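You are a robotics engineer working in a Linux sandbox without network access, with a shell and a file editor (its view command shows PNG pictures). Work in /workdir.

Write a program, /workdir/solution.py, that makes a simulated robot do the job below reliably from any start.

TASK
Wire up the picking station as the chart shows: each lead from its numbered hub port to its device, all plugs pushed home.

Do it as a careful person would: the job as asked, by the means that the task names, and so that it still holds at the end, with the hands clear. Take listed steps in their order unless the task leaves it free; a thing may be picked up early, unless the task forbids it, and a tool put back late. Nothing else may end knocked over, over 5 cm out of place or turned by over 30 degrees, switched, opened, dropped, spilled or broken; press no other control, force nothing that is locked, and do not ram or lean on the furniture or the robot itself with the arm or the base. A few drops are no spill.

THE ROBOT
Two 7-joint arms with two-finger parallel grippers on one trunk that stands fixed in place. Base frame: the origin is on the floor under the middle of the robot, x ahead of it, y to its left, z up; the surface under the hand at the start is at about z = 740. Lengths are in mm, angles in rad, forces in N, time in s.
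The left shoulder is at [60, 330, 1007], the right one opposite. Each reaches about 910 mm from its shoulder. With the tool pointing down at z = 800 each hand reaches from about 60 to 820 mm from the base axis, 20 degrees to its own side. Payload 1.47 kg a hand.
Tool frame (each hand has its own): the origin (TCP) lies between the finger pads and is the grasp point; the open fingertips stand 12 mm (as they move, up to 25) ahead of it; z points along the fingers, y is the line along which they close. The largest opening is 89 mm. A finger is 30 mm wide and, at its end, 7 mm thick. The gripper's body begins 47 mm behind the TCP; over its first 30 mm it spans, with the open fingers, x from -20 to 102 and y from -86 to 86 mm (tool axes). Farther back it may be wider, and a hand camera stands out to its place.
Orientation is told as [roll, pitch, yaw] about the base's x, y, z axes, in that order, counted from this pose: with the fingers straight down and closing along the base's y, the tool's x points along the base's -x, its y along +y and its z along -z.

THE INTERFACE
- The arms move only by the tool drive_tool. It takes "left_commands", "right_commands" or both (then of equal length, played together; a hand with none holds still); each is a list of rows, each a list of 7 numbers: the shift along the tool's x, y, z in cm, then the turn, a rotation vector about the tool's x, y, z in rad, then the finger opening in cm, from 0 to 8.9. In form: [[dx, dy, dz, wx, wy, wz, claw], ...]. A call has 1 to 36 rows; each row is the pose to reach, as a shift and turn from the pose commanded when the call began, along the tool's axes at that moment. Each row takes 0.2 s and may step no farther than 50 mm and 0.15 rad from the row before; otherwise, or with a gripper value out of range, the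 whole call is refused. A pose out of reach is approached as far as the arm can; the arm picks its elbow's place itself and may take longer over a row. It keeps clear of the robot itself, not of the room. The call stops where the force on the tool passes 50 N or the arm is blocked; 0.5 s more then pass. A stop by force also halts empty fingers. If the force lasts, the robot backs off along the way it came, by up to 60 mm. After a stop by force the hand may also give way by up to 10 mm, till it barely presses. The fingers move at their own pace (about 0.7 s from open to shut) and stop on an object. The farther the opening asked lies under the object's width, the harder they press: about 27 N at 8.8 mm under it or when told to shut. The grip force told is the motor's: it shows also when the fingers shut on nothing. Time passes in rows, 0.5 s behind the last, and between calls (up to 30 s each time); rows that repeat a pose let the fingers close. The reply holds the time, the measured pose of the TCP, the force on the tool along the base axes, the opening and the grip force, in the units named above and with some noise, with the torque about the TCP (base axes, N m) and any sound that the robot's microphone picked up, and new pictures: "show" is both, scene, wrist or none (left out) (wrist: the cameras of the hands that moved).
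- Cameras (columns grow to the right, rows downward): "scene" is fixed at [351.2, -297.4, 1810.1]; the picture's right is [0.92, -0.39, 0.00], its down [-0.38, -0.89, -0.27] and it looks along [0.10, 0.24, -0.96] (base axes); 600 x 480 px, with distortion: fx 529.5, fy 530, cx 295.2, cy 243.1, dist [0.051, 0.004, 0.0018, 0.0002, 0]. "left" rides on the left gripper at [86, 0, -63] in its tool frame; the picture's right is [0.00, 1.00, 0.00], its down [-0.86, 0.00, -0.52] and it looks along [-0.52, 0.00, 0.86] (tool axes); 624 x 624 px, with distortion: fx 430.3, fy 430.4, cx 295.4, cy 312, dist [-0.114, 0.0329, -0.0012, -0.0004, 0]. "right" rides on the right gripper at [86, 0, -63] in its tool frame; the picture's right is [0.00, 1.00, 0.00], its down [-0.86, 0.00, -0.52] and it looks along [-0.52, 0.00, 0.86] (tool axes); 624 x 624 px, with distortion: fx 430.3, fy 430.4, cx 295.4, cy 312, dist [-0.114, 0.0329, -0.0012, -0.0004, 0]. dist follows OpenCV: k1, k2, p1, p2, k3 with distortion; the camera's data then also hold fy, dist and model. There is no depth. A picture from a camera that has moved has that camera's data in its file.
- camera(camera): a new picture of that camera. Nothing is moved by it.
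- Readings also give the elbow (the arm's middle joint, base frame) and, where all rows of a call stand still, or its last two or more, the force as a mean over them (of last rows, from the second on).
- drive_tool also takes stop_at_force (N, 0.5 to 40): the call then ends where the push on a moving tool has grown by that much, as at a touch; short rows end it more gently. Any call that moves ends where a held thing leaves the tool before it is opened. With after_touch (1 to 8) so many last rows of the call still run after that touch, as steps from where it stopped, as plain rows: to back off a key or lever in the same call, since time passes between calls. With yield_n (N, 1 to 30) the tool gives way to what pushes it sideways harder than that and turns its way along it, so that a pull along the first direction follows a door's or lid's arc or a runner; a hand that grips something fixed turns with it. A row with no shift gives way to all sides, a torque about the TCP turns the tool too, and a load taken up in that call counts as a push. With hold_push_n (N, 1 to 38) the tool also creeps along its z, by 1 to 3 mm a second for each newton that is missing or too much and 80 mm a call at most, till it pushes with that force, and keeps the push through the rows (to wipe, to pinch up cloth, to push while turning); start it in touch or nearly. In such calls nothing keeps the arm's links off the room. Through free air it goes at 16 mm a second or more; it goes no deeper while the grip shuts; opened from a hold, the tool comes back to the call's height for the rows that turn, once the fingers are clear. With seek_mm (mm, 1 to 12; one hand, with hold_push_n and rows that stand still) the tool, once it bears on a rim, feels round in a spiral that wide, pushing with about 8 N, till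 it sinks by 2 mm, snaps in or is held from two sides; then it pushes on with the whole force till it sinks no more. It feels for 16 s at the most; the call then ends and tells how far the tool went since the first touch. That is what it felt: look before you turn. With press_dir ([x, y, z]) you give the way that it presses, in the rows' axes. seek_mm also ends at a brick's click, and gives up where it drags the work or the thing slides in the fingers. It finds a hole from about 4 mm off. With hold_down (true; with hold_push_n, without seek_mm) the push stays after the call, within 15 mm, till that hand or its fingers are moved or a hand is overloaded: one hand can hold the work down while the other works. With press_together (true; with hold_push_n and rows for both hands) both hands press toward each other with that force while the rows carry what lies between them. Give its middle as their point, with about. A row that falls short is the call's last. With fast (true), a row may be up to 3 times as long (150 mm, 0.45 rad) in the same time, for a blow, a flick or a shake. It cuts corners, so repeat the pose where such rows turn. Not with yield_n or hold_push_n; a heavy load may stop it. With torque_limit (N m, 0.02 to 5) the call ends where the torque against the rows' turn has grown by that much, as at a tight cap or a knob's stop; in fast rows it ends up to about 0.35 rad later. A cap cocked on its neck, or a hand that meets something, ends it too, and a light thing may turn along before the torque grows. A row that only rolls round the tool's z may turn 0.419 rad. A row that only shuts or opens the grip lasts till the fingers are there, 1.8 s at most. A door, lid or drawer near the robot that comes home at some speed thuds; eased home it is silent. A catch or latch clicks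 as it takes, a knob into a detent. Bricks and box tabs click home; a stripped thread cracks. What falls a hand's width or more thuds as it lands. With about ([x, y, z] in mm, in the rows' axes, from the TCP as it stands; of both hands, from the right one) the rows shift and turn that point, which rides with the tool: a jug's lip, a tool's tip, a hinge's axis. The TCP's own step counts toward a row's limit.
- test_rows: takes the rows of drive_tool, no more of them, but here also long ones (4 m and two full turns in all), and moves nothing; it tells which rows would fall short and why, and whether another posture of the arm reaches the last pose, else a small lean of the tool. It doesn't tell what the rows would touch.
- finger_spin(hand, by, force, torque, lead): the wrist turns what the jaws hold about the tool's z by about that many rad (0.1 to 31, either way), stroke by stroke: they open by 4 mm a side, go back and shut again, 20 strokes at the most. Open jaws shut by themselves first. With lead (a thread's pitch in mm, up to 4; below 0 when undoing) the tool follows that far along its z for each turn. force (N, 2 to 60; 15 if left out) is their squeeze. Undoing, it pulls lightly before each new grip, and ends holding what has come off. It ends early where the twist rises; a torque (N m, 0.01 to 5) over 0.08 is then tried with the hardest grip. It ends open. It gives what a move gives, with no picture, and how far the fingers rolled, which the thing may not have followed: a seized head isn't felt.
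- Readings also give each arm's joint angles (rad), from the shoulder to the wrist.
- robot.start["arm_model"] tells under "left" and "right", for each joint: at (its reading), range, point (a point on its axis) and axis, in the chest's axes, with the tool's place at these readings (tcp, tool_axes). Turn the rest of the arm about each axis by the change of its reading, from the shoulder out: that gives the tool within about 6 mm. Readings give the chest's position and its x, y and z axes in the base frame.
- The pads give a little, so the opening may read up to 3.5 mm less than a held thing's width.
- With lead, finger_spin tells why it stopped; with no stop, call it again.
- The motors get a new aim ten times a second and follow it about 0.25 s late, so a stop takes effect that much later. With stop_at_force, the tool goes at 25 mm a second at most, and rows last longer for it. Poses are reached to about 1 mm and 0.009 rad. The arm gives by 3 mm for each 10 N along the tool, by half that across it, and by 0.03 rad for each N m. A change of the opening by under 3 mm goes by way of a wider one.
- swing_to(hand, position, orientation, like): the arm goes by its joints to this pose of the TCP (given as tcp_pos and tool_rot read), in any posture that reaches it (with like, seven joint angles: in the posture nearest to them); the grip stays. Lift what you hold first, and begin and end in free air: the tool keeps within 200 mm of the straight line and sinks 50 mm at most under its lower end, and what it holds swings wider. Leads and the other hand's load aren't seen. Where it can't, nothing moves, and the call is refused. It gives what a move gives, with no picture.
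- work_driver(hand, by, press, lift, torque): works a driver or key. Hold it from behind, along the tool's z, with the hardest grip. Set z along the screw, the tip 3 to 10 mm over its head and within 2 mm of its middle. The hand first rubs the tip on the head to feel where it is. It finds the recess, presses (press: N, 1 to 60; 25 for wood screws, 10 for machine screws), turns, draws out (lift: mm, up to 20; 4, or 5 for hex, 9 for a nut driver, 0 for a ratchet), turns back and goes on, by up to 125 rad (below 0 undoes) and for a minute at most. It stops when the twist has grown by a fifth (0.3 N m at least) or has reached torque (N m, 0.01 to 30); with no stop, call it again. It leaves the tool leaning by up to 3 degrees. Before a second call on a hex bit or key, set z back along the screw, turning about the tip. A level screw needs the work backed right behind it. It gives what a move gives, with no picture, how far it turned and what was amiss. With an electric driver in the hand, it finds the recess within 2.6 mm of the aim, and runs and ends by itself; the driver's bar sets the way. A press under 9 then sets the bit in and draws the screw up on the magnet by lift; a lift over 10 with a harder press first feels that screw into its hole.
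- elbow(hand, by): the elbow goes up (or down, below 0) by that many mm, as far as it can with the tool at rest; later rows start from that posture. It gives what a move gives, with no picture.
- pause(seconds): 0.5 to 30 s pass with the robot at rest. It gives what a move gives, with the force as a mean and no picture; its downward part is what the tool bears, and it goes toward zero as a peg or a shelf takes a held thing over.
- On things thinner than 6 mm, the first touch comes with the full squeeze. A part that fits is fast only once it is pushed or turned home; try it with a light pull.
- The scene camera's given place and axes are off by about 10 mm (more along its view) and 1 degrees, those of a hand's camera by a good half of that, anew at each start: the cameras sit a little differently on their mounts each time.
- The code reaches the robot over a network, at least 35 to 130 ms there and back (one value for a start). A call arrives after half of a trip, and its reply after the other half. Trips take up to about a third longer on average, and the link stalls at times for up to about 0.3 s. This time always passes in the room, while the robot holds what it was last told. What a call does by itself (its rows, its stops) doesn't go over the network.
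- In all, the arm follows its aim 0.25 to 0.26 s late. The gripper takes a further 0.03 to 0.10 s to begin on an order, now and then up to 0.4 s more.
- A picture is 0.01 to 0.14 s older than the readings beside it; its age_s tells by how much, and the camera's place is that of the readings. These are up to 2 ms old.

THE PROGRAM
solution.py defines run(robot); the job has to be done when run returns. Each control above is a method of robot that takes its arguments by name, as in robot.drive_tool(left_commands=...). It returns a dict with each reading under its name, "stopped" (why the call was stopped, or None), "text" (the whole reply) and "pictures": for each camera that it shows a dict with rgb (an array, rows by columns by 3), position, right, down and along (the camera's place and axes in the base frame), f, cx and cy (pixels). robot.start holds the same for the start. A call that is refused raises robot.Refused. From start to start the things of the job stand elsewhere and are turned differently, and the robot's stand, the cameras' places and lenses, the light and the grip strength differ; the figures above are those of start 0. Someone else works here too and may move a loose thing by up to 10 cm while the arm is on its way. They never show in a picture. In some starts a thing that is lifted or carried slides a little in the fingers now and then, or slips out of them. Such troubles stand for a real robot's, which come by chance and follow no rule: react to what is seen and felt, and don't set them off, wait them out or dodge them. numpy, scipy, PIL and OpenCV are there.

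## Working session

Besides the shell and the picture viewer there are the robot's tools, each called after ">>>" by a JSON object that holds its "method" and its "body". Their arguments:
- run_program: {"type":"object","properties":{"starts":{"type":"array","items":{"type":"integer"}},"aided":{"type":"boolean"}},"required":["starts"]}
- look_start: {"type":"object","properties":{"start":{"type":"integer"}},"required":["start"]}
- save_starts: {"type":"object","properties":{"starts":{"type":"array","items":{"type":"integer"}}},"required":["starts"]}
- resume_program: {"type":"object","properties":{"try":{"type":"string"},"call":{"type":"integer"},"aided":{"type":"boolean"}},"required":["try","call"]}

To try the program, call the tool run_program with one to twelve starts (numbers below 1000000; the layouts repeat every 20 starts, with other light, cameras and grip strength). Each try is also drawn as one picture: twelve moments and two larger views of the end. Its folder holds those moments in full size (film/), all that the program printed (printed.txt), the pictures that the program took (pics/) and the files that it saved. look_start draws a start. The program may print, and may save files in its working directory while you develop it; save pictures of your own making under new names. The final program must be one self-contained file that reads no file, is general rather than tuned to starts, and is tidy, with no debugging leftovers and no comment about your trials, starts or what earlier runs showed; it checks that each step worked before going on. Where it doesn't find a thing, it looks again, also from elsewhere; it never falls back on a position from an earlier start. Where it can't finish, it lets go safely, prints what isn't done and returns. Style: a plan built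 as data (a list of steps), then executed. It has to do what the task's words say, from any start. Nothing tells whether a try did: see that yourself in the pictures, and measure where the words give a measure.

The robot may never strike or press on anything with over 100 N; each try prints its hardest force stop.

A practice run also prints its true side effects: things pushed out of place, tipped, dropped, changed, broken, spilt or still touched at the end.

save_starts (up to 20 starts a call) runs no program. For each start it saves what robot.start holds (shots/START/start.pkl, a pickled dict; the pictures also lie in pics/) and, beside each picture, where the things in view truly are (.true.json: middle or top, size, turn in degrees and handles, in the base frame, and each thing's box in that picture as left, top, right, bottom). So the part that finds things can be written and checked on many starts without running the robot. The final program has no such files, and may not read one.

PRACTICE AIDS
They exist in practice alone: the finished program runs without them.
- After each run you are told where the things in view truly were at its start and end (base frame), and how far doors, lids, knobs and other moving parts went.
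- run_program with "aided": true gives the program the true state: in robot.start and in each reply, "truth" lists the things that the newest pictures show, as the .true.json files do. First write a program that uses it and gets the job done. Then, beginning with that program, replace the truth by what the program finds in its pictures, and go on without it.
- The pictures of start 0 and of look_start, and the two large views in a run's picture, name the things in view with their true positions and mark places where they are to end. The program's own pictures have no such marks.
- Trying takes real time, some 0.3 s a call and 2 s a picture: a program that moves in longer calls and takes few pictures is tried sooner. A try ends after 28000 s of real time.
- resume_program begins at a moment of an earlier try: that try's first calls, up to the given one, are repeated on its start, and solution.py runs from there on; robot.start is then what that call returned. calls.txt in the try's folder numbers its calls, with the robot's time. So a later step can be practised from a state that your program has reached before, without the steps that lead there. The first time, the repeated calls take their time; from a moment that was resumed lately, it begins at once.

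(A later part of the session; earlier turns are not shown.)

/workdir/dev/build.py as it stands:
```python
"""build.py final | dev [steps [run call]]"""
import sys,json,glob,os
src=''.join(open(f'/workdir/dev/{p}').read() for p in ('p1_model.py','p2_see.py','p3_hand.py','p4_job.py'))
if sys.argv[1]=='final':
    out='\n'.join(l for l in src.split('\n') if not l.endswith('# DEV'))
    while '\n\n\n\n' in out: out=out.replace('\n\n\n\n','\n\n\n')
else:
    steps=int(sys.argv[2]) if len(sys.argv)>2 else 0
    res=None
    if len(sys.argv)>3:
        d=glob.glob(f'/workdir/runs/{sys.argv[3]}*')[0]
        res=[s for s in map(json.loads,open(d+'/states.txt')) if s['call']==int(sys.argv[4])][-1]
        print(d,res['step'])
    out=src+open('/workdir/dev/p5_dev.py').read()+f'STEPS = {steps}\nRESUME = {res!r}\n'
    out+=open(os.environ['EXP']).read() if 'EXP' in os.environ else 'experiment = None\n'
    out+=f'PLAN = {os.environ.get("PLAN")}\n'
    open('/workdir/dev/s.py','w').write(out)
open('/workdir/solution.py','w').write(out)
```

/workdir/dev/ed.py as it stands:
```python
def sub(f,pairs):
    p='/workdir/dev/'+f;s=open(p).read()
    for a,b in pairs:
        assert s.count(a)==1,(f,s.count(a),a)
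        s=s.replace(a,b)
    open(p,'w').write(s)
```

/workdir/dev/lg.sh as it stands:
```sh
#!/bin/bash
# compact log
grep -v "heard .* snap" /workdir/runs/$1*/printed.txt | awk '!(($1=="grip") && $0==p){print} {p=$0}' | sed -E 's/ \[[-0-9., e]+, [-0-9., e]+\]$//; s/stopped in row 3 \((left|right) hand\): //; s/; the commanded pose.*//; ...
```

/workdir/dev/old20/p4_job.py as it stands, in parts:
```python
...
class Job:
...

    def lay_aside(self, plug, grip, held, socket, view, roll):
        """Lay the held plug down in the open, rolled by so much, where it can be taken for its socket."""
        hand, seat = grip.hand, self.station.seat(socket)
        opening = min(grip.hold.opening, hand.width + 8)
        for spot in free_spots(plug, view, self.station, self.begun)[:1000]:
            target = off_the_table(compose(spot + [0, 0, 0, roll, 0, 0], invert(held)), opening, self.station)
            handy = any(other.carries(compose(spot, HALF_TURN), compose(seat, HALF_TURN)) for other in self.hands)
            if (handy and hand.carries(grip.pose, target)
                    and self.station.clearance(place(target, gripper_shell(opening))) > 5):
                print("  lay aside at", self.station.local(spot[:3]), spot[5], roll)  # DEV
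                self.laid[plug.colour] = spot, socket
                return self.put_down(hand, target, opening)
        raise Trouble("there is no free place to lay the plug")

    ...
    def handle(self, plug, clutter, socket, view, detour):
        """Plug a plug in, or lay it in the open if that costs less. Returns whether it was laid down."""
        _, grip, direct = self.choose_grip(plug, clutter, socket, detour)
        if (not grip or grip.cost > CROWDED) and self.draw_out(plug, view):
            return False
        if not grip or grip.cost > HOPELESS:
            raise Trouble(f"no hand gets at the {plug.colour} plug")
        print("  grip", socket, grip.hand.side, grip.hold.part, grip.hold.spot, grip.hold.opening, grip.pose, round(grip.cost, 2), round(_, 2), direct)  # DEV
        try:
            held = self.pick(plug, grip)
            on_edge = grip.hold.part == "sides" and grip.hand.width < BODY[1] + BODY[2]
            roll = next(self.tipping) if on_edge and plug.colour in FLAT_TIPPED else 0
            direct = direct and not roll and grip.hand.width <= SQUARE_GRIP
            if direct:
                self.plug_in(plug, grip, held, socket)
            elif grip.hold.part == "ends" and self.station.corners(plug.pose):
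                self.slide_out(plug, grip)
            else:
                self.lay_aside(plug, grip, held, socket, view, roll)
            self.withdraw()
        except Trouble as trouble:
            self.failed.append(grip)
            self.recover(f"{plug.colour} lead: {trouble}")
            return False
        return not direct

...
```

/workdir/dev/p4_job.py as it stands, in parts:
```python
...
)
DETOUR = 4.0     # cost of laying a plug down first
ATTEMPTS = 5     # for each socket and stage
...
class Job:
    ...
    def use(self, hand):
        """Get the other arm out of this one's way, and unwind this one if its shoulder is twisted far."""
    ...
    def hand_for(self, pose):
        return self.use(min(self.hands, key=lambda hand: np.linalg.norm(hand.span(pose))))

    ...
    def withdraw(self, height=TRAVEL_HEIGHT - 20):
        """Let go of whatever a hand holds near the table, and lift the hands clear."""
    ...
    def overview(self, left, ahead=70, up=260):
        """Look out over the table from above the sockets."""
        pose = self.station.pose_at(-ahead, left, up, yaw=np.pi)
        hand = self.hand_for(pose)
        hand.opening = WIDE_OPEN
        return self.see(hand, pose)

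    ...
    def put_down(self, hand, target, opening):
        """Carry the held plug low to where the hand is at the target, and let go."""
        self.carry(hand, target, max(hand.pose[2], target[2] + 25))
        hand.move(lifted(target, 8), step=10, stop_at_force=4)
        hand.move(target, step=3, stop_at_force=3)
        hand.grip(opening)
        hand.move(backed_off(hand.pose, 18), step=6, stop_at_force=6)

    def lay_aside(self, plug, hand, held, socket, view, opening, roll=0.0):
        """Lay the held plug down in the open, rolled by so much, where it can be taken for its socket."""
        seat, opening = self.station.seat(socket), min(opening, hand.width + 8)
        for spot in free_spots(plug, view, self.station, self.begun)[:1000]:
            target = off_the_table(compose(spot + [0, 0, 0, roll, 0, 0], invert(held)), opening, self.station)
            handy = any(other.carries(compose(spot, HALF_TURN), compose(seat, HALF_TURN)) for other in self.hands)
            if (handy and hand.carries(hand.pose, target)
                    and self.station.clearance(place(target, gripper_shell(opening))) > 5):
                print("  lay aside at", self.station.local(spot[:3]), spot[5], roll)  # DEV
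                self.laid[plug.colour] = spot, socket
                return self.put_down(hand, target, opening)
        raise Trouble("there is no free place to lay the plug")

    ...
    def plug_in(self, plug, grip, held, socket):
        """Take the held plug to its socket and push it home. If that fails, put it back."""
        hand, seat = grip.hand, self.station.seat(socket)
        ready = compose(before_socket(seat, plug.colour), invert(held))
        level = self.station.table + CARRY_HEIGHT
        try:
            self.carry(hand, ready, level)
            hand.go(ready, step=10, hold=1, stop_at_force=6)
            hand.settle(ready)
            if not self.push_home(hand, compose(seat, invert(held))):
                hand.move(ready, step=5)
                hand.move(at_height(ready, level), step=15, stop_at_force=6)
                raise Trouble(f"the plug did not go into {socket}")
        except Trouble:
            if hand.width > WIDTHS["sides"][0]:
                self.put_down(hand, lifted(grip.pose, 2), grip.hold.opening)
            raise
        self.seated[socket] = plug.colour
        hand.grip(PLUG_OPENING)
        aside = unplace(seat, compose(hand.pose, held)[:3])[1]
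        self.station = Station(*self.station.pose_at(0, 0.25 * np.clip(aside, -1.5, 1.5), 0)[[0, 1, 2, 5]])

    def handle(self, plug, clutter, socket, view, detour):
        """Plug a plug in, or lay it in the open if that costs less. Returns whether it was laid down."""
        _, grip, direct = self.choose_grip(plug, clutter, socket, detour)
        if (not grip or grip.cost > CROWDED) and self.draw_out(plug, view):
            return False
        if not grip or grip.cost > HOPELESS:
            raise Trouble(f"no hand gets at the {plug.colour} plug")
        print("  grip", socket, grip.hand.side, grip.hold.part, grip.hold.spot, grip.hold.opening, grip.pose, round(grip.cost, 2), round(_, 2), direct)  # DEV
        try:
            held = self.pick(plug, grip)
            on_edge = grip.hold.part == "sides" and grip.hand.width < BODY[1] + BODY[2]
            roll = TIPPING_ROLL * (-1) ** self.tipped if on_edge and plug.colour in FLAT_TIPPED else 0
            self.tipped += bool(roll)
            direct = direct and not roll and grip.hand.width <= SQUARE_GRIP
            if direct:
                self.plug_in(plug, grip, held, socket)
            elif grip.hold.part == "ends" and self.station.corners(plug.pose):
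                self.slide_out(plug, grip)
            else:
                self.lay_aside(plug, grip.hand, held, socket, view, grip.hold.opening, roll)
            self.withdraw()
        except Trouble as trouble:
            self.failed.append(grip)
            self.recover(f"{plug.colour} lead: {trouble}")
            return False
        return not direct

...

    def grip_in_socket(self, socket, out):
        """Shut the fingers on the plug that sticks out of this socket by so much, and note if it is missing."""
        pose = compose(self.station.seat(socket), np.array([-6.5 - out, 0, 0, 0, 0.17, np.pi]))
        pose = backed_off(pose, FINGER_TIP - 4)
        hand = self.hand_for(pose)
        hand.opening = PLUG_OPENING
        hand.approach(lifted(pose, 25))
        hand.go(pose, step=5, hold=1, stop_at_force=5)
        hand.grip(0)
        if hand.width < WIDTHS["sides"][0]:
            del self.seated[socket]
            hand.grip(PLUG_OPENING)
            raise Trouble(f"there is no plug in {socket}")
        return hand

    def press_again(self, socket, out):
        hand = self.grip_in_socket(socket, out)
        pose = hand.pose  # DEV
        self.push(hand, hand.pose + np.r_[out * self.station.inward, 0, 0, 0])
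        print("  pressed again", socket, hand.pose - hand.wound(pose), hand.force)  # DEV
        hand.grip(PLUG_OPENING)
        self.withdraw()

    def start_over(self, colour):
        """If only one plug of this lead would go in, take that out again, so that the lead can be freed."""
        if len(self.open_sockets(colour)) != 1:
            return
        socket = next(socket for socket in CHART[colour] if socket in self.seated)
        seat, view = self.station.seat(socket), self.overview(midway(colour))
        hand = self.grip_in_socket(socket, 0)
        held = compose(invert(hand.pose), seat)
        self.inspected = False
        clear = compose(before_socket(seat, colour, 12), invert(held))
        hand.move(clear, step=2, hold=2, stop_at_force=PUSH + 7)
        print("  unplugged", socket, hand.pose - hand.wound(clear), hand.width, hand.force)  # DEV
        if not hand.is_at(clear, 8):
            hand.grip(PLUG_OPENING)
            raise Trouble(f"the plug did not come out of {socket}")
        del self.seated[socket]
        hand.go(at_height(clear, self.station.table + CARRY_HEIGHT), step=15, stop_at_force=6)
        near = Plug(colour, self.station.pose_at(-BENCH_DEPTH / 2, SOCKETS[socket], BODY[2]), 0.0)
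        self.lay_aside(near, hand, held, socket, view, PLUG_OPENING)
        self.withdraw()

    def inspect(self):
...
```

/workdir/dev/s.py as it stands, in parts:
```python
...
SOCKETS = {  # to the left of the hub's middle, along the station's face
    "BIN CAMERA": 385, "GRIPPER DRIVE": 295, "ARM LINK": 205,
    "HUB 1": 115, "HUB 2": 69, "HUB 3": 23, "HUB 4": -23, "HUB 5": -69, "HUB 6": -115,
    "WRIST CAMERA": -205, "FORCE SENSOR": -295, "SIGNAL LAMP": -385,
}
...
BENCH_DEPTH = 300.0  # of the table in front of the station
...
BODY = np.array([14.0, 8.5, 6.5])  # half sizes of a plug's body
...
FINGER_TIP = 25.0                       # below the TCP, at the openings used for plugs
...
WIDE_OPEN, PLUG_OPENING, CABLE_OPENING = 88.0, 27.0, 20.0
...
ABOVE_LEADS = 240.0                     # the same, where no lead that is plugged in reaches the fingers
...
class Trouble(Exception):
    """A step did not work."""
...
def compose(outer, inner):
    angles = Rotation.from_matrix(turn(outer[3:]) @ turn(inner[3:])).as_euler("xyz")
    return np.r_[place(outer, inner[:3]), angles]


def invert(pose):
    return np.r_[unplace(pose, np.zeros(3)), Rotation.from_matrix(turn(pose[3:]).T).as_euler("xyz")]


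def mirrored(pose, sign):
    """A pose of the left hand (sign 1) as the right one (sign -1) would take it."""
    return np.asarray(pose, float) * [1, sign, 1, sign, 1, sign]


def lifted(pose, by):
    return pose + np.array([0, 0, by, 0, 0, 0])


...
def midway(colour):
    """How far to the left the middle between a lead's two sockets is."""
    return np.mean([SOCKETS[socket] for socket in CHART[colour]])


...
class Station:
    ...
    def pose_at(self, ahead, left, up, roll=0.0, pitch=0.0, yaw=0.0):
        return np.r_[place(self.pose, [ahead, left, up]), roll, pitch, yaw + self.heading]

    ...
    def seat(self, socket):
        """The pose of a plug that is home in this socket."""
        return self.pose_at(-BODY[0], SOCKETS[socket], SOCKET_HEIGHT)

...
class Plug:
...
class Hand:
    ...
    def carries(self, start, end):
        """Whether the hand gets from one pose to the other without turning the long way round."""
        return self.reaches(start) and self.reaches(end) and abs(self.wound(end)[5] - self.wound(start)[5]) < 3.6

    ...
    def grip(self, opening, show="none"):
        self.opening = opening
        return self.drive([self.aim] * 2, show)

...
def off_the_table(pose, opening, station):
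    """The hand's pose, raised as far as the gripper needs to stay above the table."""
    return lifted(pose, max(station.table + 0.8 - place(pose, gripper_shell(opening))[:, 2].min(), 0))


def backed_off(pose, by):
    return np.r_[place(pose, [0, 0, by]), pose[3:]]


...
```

```bash
cd /workdir/dev; ./lg.sh 034 230 | head -32;  python3 tr.py 034 416 430 | cut -c1-250
```

```text
== start_over ('green',) call 415 t 1104.8
 swing right [ 379.8 -510.4 1080.2 -0. 0. -3.14] [ 0.7 -0.7 -0.85 2.06 -0.5 1.58 -0.02]
 heard 425 pop
 unplugged HUB 3 [ 0.7 0. -0.3 -0. 0. -0. ] 16.9 [-0.05 -0.01 0.2 ]
 lay aside at [-150. 23. 6.5] 0.00018468962140436696 0.0
== wire ('green', ('HUB 3', 'ARM LINK')) call 432 t 1153.7
 overview #433 gr[-251.9, -41.2]h-170m0.13 gr[-152.2, 19.6]h2m0.19
 close #436 gr[-150.4, 18.8, 9.5]r-0.07p0.14h2m0.15
 followed 437 None 45.0
 grip HUB 3 right sides (-6.5, 0) 27.0 [389.83 -80.47 771.27 0. -0.14 -3.1 ] 2.0 3.53 True
 gripped [-0.13 -0.23 0.03 -0. 0. 0.01] 17.2 [ 0.18 -0.09 -0.22]
 pushed [-11.13 0.47 -0.69 0. -0.01 -0.01] [-1.3 -1.4 0.4] None True
 sought [ 1.37 -0.03 1.21 0.02 -0.05 0.01] [-8.49 -2.01 2.41] snap it sank and bears again, or is held from two sides
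 overview #453 gr[-226.4, -26.4]h171m0.34
 overview #454 gr[-226.3, -26.5]h171m0.31
 close #458 gr[-223.0, -24.5, 8.2]r-1.57p-0.01h168m0.12
 followed 458 {'white': [140], 'orange': [170]} 41.8
 tug 38.8 right [-72.48 -91.99 25.6 ] [ -99.87 -236.95 39.6 ] -0.7028625294175934
 pinched [ 3.1 0.59 5.93 0.01 -0.01 -0. ] 0.2 [1.39 0.18 2.05]
 tugged [ 30.46 145.55 -8.07 0.01 -0.01 -0. ] 0.2 [1.39 0.18 2.05]
 overview #466 gr[-222.4, -25.6]h167m0.34
 overview #467 gr[-222.0, -25.7]h168m0.32
 close #471 gr[-218.7, -23.5, 8.3]r-1.57p-0.02h164m0.11
 followed 471 {'white': [135], 'orange': [148]} 38.4
 grip ARM LINK right sides (-6.5, 0) 27.0 [ 331.82 -124.61 769.28 0. 0.02 -0.28] 0.89 2.78 True
 gripped [ 0.48 -0.29 0.12 -0.01 0. 0. ] 13.3 [ 0.27 0.32 -0.06]
 lay aside at [-218.66 -23.47 6.5 ] 2.8610659352710277 0.95
 overview #485 gr[-222.8, -34.4]h168m0.34
 overview #486 gr[-222.8, -34.7]h168m0.31
 close #490 gr[-219.9, -32.7, 8.5]r-1.56p-0.02h165m0.12
 followed 490 {'white': [131], 'orange': [142]} 39.7
 grip ARM LINK right sides (-6.5, 0) 27.0 [ 330.61 -133.7 769.45 0. 0.02 -0.26] 0.87 2.76 True
416 r 23 1110.7 [376.2, -483.2, 1062.8] [0.077, -0.001, -2.9] F [0.4, 0.3, 0.2] T [0.0, -0.02, -0.02] w 21.5 el [-51.2, -469.9, 1243.7] {} 
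417 r 2 1111.7 [379.8, -510.4, 1080.2] [-0.002, 0.002, 3.14] F [0.3, 0.0, -1.1] T [-0.05, 0.05, 0.0] w 21.5 el [-35.8, -468.1, 1254.6] {} 
418 r 0 1113.9 [379.8, -510.9, 1079.4] [0.004, 0.0, -3.142] F [-0.1, 0.0, 0.1] T [0.0, 0.04, 0.0] w 21.5 el [9.2, -301.4, 1299.5] {'hand': 'right', 'position': [380.0, -510.0, 1080.0], 'orientation': [0.0, 0.0, -3.141592653589793], 'like': [-0.51, -0
419 l 14 1118.0 [476.2, 16.8, 1002.0] [0.002, 0.0, -3.14] F [0.5, 0.0, -0.3] T [-0.03, 0.02, -0.02] w 87.9 el [147.3, 285.2, 1289.2] {'show': 'wrist'} 
420 l 13 1122.1 [379.3, 507.5, 1079.1] [0.002, 0.0, -3.141] F [0.1, -0.1, -0.6] T [-0.01, 0.03, 0.05] w 87.9 el [-9.3, 332.5, 1298.3] {} 
421 r 13 1125.4 [520.1, -75.6, 877.0] [-0.004, 0.166, 3.14] F [-1.2, 1.0, 0.0] T [-0.02, 0.0, -0.01] w 27.0 el [173.8, -307.4, 1280.9] {} 
422 r 6 1128.1 [519.9, -75.4, 831.0] [0.0, 0.176, 3.14] F [-0.3, -1.0, 0.5] T [-0.02, 0.03, 0.0] w 27.0 el [202.5, -308.7, 1268.8] {'stop_at_force': 10} 
423 r 7 1130.1 [519.5, -74.5, 805.8] [0.004, 0.169, -3.135] F [0.3, -0.1, 0.0] T [0.02, -0.01, 0.02] w 27.0 el [215.8, -306.4, 1257.2] {'stop_at_force': 5} 
424 r 2 1131.3 [519.4, -76.2, 805.7] [0.007, 0.17, -3.138] F [-0.8, -2.9, 1.2] T [-0.05, 0.0, -0.09] w 16.9 el [215.8, -306.4, 1257.2] {} 
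425 r 15 1134.9 [495.1, -76.2, 805.4] [0.003, 0.173, -3.139] F [0.1, 0.0, -0.1] T [-0.02, 0.03, 0.03] w 16.9 el [202.9, -304.0, 1266.8] {'stop_at_force': 25.0} 
426 r 3 1136.9 [493.7, -75.8, 841.1] [0.003, 0.173, -3.139] F [0.8, -0.6, 0.1] T [-0.03, 0.01, -0.02] w 16.9 el [173.9, -307.8, 1280.3] {'stop_at_force': 6} 
427 r 10 1142.6 [384.9, -75.7, 842.0] [0.007, 0.166, -3.138] F [-0.6, -0.4, 0.1] T [-0.04, -0.07, 0.01] w 16.9 el [82.6, -296.4, 1303.5] {'stop_at_force': 6} 
428 r 7 1145.8 [383.6, -76.7, 775.7] [0.004, 0.173, -3.138] F [0.8, -0.4, 0.7] T [-0.03, -0.02, 0.01] w 16.9 el [154.0, -301.4, 1288.9] {'stop_at_force': 4} 
429 r 3 1147.5 [384.0, -75.2, 769.8] [0.004, 0.173, -3.138] F [0.5, -0.2, 2.5] T [0.01, -0.01, 0.0] w 16.9 el [165.1, -299.7, 1282.5] {'stop_at_force': 3} stopped in row 3 (right hand): the force on the tool changed
430 r 2 1148.7 [383.2, -76.3, 769.6] [0.007, 0.168, -3.138] F [0.4, 0.7, 1.4] T [0.0, 0.01, 0.02] w 25.2 el [162.1, -300.2, 1284.6] {} 
```

```bash
cd /workdir/dev; python3 tr.py pics 034 620 419 433 437
```

```text
(no output)
```

View /workdir/v/a.png

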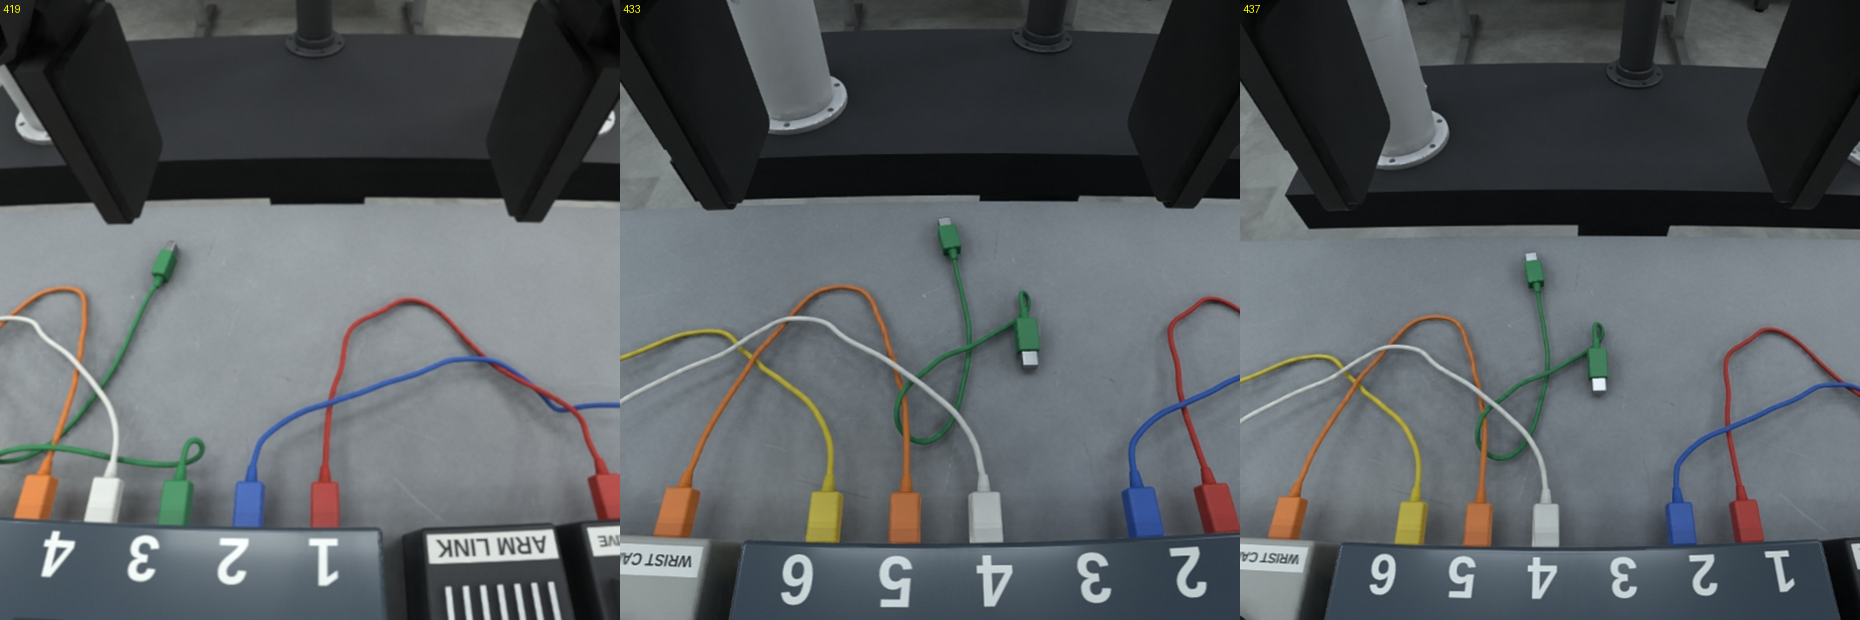

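```bash
cd /workdir/dev; python3 - <<'E'
from ed import sub
sub('p4_job.py',[
("""    def lay_aside(self, plug, hand, held, socket, view, opening, roll=0.0):""","""    def lay_aside(self, plug, grip, held, socket, view, roll):"""),
("""        seat, opening = self.station.seat(socket), min(opening, hand.width + 8)
""","""        hand, seat = grip.hand, self.station.seat(socket)
        opening = min(grip.hold.opening, hand.width + 8)
"""),
("hand.carries(hand.pose, target)","hand.carries(grip.pose, target)"),
("self.lay_aside(plug, grip.hand, held, socket, view, grip.hold.opening, roll)","self.lay_aside(plug, grip, held, socket, view, roll)"),
("    def grip_in_socket(self, socket, out):","    def grip_in_socket(self, hand, socket, out):"),
("""        pose = backed_off(pose, FINGER_TIP - 4)
        hand = self.hand_for(pose)
        hand.opening = PLUG_OPENING
""","""        pose = backed_off(pose, FINGER_TIP - 4)
        self.use(hand).opening = PLUG_OPENING
"""),
("""            raise Trouble(f"there is no plug in {socket}")
        return hand
""","""            raise Trouble(f"there is no plug in {socket}")
"""),
("""    def press_again(self, socket, out):
        hand = self.grip_in_socket(socket, out)
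""","""    def press_again(self, socket, out):
        hand = self.hand_for(lifted(self.station.seat(socket), FINGER_TIP))
        self.grip_in_socket(hand, socket, out)
"""),
('''"""If only one plug of this lead would go in, take that out again, so that the lead can be freed."""''',
 '''"""If only one plug of this lead would go in, take it out again and draw the whole lead free by it."""'''),
("""        seat, view = self.station.seat(socket), self.overview(midway(colour))
        hand = self.grip_in_socket(socket, 0)
""","""        seat, hand = self.station.seat(socket), max(self.hands, key=lambda hand: hand.sign * midway(colour))
        self.grip_in_socket(hand, socket, 0)
"""),
("""        near = Plug(colour, self.station.pose_at(-BENCH_DEPTH / 2, SOCKETS[socket], BODY[2]), 0.0)
        self.lay_aside(near, hand, held, socket, view, PLUG_OPENING)
        self.withdraw()
""","""        spot = self.station.pose_at(*mirrored(DRAWN_FREE, hand.sign))
        self.put_down(hand, off_the_table(compose(spot, invert(held)), PLUG_OPENING, self.station), PLUG_OPENING)
        self.withdraw(ABOVE_LEADS)
"""),
("DETOUR = 4.0 ","DRAWN_FREE = (-190, 460, BODY[2], 0, 0, np.pi / 2)  # where the left hand drags a plug, in the station's frame\nDETOUR = 4.0 "),
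])
E
PLAN='[("start_over","green"),("wire","green",("HUB 3","ARM LINK")),("inspect",),("park",)]' python3 build.py dev 0 032_start152 415
```

```text
/workdir/runs/032_start152 ['inspect', []]
```

>>> {"method": "resume_program", "body": {"try": "runs/032_start152", "call": 415}}

```text
start 152: the program crashed; ended at 1179 s after 22 calls; force stops 0; side effects: none; picture: runs/035_start152/film.png
truly, at the start (base frame, mm): blue lead middle [376.0, 194.0, 742.0]; blue plug middle [285.0, 114.0, 746.0], turned 144.0 degrees; blue plug middle [320.0, 87.0, 746.0], turned 142.0 degrees; red lead middle [389.0, 269.0, 745.0]; red plug middle [425.0, 151.0, 747.0], turned -152.0 degrees; red plug middle [476.0, 183.0, 747.0], turned -146.0 degrees; green lead middle [378.0, -100.0, 742.0]; green plug middle [322.0, -211.0, 746.0], turned 169.0 degrees; green plug middle [378.0, -224.0, 747.0], turned 167.0 degrees; orange lead middle [402.0, -118.0, 743.0]; orange plug middle [421.0, 2.0, 747.0], turned -20.0 degrees; orange plug middle [461.0, -14.0, 746.0], turned -23.0 degrees; white lead middle [281.0, -418.0, 742.0]; white plug middle [296.0, -296.0, 746.0], turned -17.0 degrees; white plug middle [338.0, -309.0, 746.0], turned -17.0 degrees; yellow lead middle [422.0, -425.0, 742.0]
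truly, at the end (base frame, mm): blue lead middle [459.0, 128.0, 767.0]; blue plug middle [531.0, -31.0, 785.0], turned -90.0 degrees; blue plug middle [530.0, 285.0, 785.0], turned -90.0 degrees; red lead middle [426.0, 99.0, 757.0]; red plug middle [531.0, 15.0, 785.0], turned -90.0 degrees; red plug middle [531.0, 195.0, 785.0], turned -90.0 degrees; green lead middle [385.0, 184.0, 747.0]; green plug middle [362.0, -17.0, 746.0], turned -6.0 degrees; green plug middle [353.0, 364.0, 752.0], turned -9.0 degrees; white lead middle [436.0, -259.0, 768.0]; yellow lead middle [438.0, -350.0, 763.0]; wiring chart middle [790.0, -100.0, 893.0], turned -91.0 degrees
== start_over ('green',) call 415 t 1104.8
  swing right [ 379.8  -510.5  1080.5    -0.     -0.     -3.14] [ 0.7  -0.69 -0.85  2.05 -0.49  1.58 -0.03]
   heard 424 pop
  unplugged HUB 3 [ 1.  -0.3  0.7 -0.  -0.   0. ] 17.0 [-0.03  0.2   0.14]
== wire ('green', ('HUB 3', 'ARM LINK')) call 431 t 1164.9
  swing left [ 380.5   509.9  1079.9     0.      0.      3.14] [ 0.39 -0.52 -0.69  2.08 -0.32  1.49 -0.2 ]
  overview #434 gr[-182.9, 83.8, 6.5]r0.00p0.00h-94m0.15
  close #437 gr[-182.8, 84.8, 6.5]r0.00p0.00h-95m0.11
Traceback (most recent call last):
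  File "solution.py", line 1655, in run
    if not execute(job, step) and step.vital:
           ~~~~~~~^^^^^^^^^^^
  File "solution.py", line 1642, in execute
    getattr(job, step.name)(*step.arguments)
    ~~~~~~~~~~~~~~~~~~~~~~~^^^^^^^^^^^^^^^^^
  File "solution.py", line 1540, in wire
    if not self.unthread(plug, view):
           ~~~~~~~~~~~~~^^^^^^^^^^^^
  File "solution.py", line 1448, in unthread
    if finished: print("  followed", CALLS[0], None if cable is None else {other: passes_under(view, cable, other, self.station) for other in CHART if other != colour and passes_under(view, cable, other, self.station)}, round(follow_cable.cost, 1))  # DEV
                                                                                                                                                                                                                                  ^^^^^^^^^^^^^^^^^
AttributeError: 'function' object has no attribute 'cost'
```

```bash
cd /workdir/dev; ls; wc -l p*.py; cat build.py; cat p5_dev.py
```

```text
ba0.pkl
ba0.py
base.py
build.py
c1.py
c2.py
c3.py
c4.py
c5.py
c6.py
cam.py
ed.py
exp1.py
exp2.py
holes.py
kin.py
lay.py
lg.sh
m1.py
m2.py
mont.py
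off.py
old13
old14
old15
old16
old17
old18
old19
old20
p1_model.py
p2_see.py
p3_hand.py
p4_job.py
p5_dev.py
res.py
s.py
s_bg.py
t1.py
t2.py
tr.py
w1.py
w10.py
w11.py
w12.py
w13.py
w14.py
w15.py
w16.py
w2.py
w2.txt
w3.py
w4.py
w5.py
w6.py
w7.py
w8.py
w9.py
  203 p1_model.py
  459 p2_see.py
  382 p3_hand.py
  618 p4_job.py
   37 p5_dev.py
 1699 total
"""build.py final | dev [steps [run call]]"""
import sys,json,glob,os
src=''.join(open(f'/workdir/dev/{p}').read() for p in ('p1_model.py','p2_see.py','p3_hand.py','p4_job.py'))
if sys.argv[1]=='final':
    out='\n'.join(l for l in src.split('\n') if not l.endswith('# DEV'))
    while '\n\n\n\n' in out: out=out.replace('\n\n\n\n','\n\n\n')
else:
    steps=int(sys.argv[2]) if len(sys.argv)>2 else 0
    res=None
    if len(sys.argv)>3:
        d=glob.glob(f'/workdir/runs/{sys.argv[3]}*')[0]
        res=[s for s in map(json.loads,open(d+'/states.txt')) if s['call']==int(sys.argv[4])][-1]
        print(d,res['step'])
    out=src+open('/workdir/dev/p5_dev.py').read()+f'STEPS = {steps}\nRESUME = {res!r}\n'
    out+=open(os.environ['EXP']).read() if 'EXP' in os.environ else 'experiment = None\n'
    out+=f'PLAN = {os.environ.get("PLAN")}\n'
    open('/workdir/dev/s.py','w').write(out)
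open('/workdir/solution.py','w').write(out)


# ---- development only
import time as _time, json as _json
np.set_printoptions(precision=2, suppress=True, linewidth=220)
CALLS = [0]; LAST = [-1]
class Recorder:
    def __init__(self, robot):
        self.r = robot; self.start = robot.start; self.Refused = robot.Refused; self.t = robot.start["time_s"]; self.f = open("trace.txt", "w")
    def __getattr__(self, name):
        def call(**kw):
            rep = getattr(self.r, name)(**kw); CALLS[0] += 1; self.t = rep.get("time_s", self.t)
            odd = [l for l in rep["text"].split("\n") if "reach" in l or "left the" in l or "slip" in l or "blocked" in l or "passes" in l or "over 50" in l]
            if odd: print("   !", CALLS[0], odd)
            if rep.get("heard"): print("   heard", CALLS[0], rep["heard"])
            side = "left" if "left_commands" in kw or kw.get("hand") == "left" or kw.get("camera") == "left" else "right"
            self.f.write(_json.dumps(dict(n=CALLS[0], name=name, side=side, rows=len(kw.get(side + "_commands", [])), opt={k: v for k, v in kw.items() if "commands" not in k},
                t=self.t, stopped=rep.get("stopped"), **{k[len(side) + 1:]: v for k, v in rep.items() if k.startswith(side + "_")}), default=lambda a: np.asarray(a).tolist()) + "\n"); self.f.flush()
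            return rep
        return call
def dev_step(job, name, arguments):
    if name not in ("wire", "make_room", "start_over") or job.open_sockets(arguments[0]): print(f"== {name} {arguments} call {CALLS[0]} t {job.robot.t}")
    LAST[0] = CALLS[0]
    if job.station is not None:
        with open("states.txt", "a") as f:
            f.write(_json.dumps(dict(call=CALLS[0], step=[name, list(arguments)], station=[*job.station.pose[:3], job.station.heading], seated=job.seated, last_left=job.last_left, begun=list(job.begun), laid={c: [s.tolist(), k] for c, (s, k) in job.laid.items()},
                hands=[dict(mount=h.mount.tolist(), yaw=h.pose[5], opening=h.opening) for h in job.hands])) + "\n")
def dev_plan(job, plan):
    if RESUME:
        job.station = Station(*RESUME["station"]); job.seated = RESUME["seated"]; job.last_left = RESUME["last_left"]; CALLS[0] = RESUME["call"]; job.begun = set(RESUME["begun"]); job.laid = {c: (np.array(s), k) for c, (s, k) in RESUME["laid"].items()}
        for h, s in zip(job.hands, RESUME["hands"]):
            h.mount = np.array(s["mount"]); h.opening = s["opening"]
        if experiment:
            experiment(job); return []
        if PLAN: return [Step(p[0], tuple(p[1:])) for p in PLAN]
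        plan = plan[_json.loads(_json.dumps([[p.name, p.arguments] for p in plan])).index(RESUME["step"]):]
    return plan[:STEPS] if STEPS else plan
```

```bash
cd /workdir/dev; cat p1_model.py
```

```text
"""Wire the picking station: every lead from its hub port to its device.

The hand cameras find the row of sockets and are calibrated on it. Each plug is
then measured from several sides, gripped from above, carried to its socket and
pushed in until it snaps home. Lengths are in mm, angles in rad, forces in N.

A pose is (x, y, z, roll, pitch, yaw). A plug's x axis points along its tip. A
hand's x axis points away from its camera and its z axis up along the fingers.
"""
import itertools
from dataclasses import dataclass

import cv2
import numpy as np
from scipy import ndimage
from scipy.optimize import least_squares
from scipy.spatial.transform import Rotation

# ---------------------------------------------------------------- the job

CHART = {  # lead: (hub port, device)
    "red": ("HUB 1", "GRIPPER DRIVE"),
    "blue": ("HUB 2", "BIN CAMERA"),
    "green": ("HUB 3", "ARM LINK"),
    "white": ("HUB 4", "FORCE SENSOR"),
    "orange": ("HUB 5", "WRIST CAMERA"),
    "yellow": ("HUB 6", "SIGNAL LAMP"),
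}
SOCKETS = {  # to the left of the hub's middle, along the station's face
    "BIN CAMERA": 385, "GRIPPER DRIVE": 295, "ARM LINK": 205,
    "HUB 1": 115, "HUB 2": 69, "HUB 3": 23, "HUB 4": -23, "HUB 5": -69, "HUB 6": -115,
    "WRIST CAMERA": -205, "FORCE SENSOR": -295, "SIGNAL LAMP": -385,
}
STAGES = (  # lead and sockets, in an order in which the leads that are done cover few loose plugs
    ("yellow", CHART["yellow"]), ("white", ("FORCE SENSOR",)), ("orange", CHART["orange"]), ("white", CHART["white"]),
    ("blue", ("BIN CAMERA",)), ("red", CHART["red"]), ("blue", CHART["blue"]), ("green", CHART["green"]),
)
SOCKET_HEIGHT = 45.0
STATION_BOXES = np.array([  # low and high corner: into the face, to the left, up
    [[0, -145, 0], [100, 145, 84]],       # hub
    [[0, -424, 0], [100, 424, 73]],       # devices
    [[12, -424, 0], [100, 424, 83]],      # their fins and lenses
    [[20, -405, 0], [60, -365, 124]],     # beacon
    [[135, -330, 0], [400, 330, 450]],    # chart
], float)
BENCH_DEPTH = 300.0  # of the table in front of the station
ELBOW_ROOM = 80.0    # that the gripper needs beside a plug
TABLE_LEVEL = 740.0  # first guess; it is measured along with the station

BODY = np.array([14.0, 8.5, 6.5])  # half sizes of a plug's body
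ROUNDING = 1.3
BOOT_END = -24.0
CABLE_LENGTH, CABLE_RADIUS = 370.0, 2.0
TIPS = {  # length, width, height of the metal tip
    "red": (9.5, 5.5, 5.5), "blue": (9.0, 12.0, 4.5), "green": (13.0, 11.7, 8.0),
    "white": (14.0, 3.5, 3.5), "orange": (9.0, 12.0, 4.5), "yellow": (9.5, 5.5, 5.5),
}
FLAT_TIPPED = [colour for colour, (_, width, height) in TIPS.items() if width > height]
HUES = {  # degrees from, to, and the least saturation
    "red": (-20, 14, 0.36), "orange": (14, 38, 0.36), "yellow": (38, 75, 0.36),
    "green": (100, 175, 0.24), "blue": (205, 245, 0.33),
}
BARE, HIDDEN = 0, 1  # pixel labels; the leads' follow
LABEL = {colour: 2 + i for i, colour in enumerate(CHART)}

# ---------------------------------------------------------------- the robot

TOOL_AXES = np.diag([-1.0, 1.0, -1.0])  # the tool's axes in the hand's
SHOULDER = np.array([60.0, 330, 1007])  # the left one
WRIST_BACK, WRIST_ASIDE = 247.0, 76.0   # from the TCP to the wrist's centre
EASY_SPAN = (175.0, 620.0)              # from the shoulder to the wrist's centre
FULL_SPAN = (120.0, 635.0)
WRIST_MIDDLE, WRIST_PLAY = 3.05, 2.6    # the left hand's yaw, counted from the arm's bearing
REST = np.array([380.0, 510, 1080, 0, 0, np.pi])  # of the left hand
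REST_JOINTS = np.array([-0.51, -0.38, 0.0, 2.09, 0.0, 1.43, -0.51])
FINGER_TIP = 25.0                       # below the TCP, at the openings used for plugs
FINGER_HALF = 15.0
CAMERA = np.array([-86.0, 0.0, 63.0])   # in the hand's frame
WIDE_OPEN, PLUG_OPENING, CABLE_OPENING = 88.0, 27.0, 20.0
TRAVEL_HEIGHT = 135.0                   # of the TCP over the table
ABOVE_LEADS = 240.0                     # the same, where no lead that is plugged in reaches the fingers
HALF_TURN = np.array([0, 0, 0, 0, 0, np.pi])


class Trouble(Exception):
    """A step did not work."""


def turn(angles):
    return Rotation.from_euler("xyz", angles).as_matrix()


def wrap(angle):
    return (angle + np.pi) % (2 * np.pi) - np.pi


def bearing(vector):
    return np.arctan2(vector[1], vector[0])


def place(pose, points):
    """Points given in the frame of pose, in the frame that pose is given in."""
    return pose[:3] + np.asarray(points, float) @ turn(pose[3:]).T


def unplace(pose, points):
    return (np.asarray(points, float) - pose[:3]) @ turn(pose[3:])


def compose(outer, inner):
    angles = Rotation.from_matrix(turn(outer[3:]) @ turn(inner[3:])).as_euler("xyz")
    return np.r_[place(outer, inner[:3]), angles]


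def invert(pose):
    return np.r_[unplace(pose, np.zeros(3)), Rotation.from_matrix(turn(pose[3:]).T).as_euler("xyz")]


def mirrored(pose, sign):
    """A pose of the left hand (sign 1) as the right one (sign -1) would take it."""
    return np.asarray(pose, float) * [1, sign, 1, sign, 1, sign]


def lifted(pose, by):
    return pose + np.array([0, 0, by, 0, 0, 0])


def at_height(pose, z):
    return lifted(pose, z - pose[2])


def levelled(pose):
    return pose * [1, 1, 1, 0, 0, 1]


def lattice(*axes):
    return np.stack(np.meshgrid(*axes, indexing="ij"), -1).reshape(-1, len(axes)).astype(float)


def crosses_box(start, step, low, high, first=0.0, last=1.0):
    """Whether start + t * step is inside the box for some t from first to last."""
    step = np.where(np.abs(step) < 1e-9, 1e-9, step)
    a, b = (low - start) / step, (high - start) / step
    return np.maximum(np.minimum(a, b).max(-1), first) <= np.minimum(np.maximum(a, b).min(-1), last)


def midway(colour):
    """How far to the left the middle between a lead's two sockets is."""
    return np.mean([SOCKETS[socket] for socket in CHART[colour]])


def side_by_side(colour, other):
    """Whether one lead's sockets are both to the left of the other's."""
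    return len({SOCKETS[a] > SOCKETS[b] for a in CHART[colour] for b in CHART[other]}) == 1


class Station:
    """The hub and the devices. Its origin is on the table, under the middle of the hub's face."""

    def __init__(self, x, y, z, heading):
        self.pose = np.array([x, y, z, 0, 0, heading])
        self.table = z
        self.heading = heading
        self.inward = np.array([np.cos(heading), np.sin(heading), 0])

    def local(self, points):
        return unplace(self.pose, points)

    def pose_at(self, ahead, left, up, roll=0.0, pitch=0.0, yaw=0.0):
        return np.r_[place(self.pose, [ahead, left, up]), roll, pitch, yaw + self.heading]

    def holes(self):
        return place(self.pose, [[0, left, SOCKET_HEIGHT] for left in SOCKETS.values()])

    def seat(self, socket):
        """The pose of a plug that is home in this socket."""
        return self.pose_at(-BODY[0], SOCKETS[socket], SOCKET_HEIGHT)

    def in_front(self, points):
        return -self.local(points)[..., 0]

    def corners(self, pose):
        """Whether a plug lies so near the face that the gripper has little room."""
        return self.in_front(pose[:3]) < ELBOW_ROOM - 20

    def beside_loop(self, colour, points):
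        """Below 1 at the points where this lead, once it is plugged in, would be in the fingers' way."""
        half = np.ptp([SOCKETS[socket] for socket in CHART[colour]]) / 2
        reach = 30 + 0.9 * np.sqrt((CABLE_LENGTH / 2) ** 2 - half ** 2)
        local = self.local(points)
        return np.hypot(local[..., 0] / (reach + 30), (local[..., 1] - midway(colour)) / (half + 30))

    def hides(self, points, eye):
        start, end = self.local(eye), self.local(points)
        return np.any([crosses_box(start, end - start, low, high) for low, high in STATION_BOXES], 0)

    def clearance(self, points):
        """The least distance of any of the points from the station."""
        local = self.local(points)[:, None]
        outside = np.maximum(STATION_BOXES[:, 0] - local, local - STATION_BOXES[:, 1])
        return np.linalg.norm(np.maximum(outside, 0), axis=-1).min()
```

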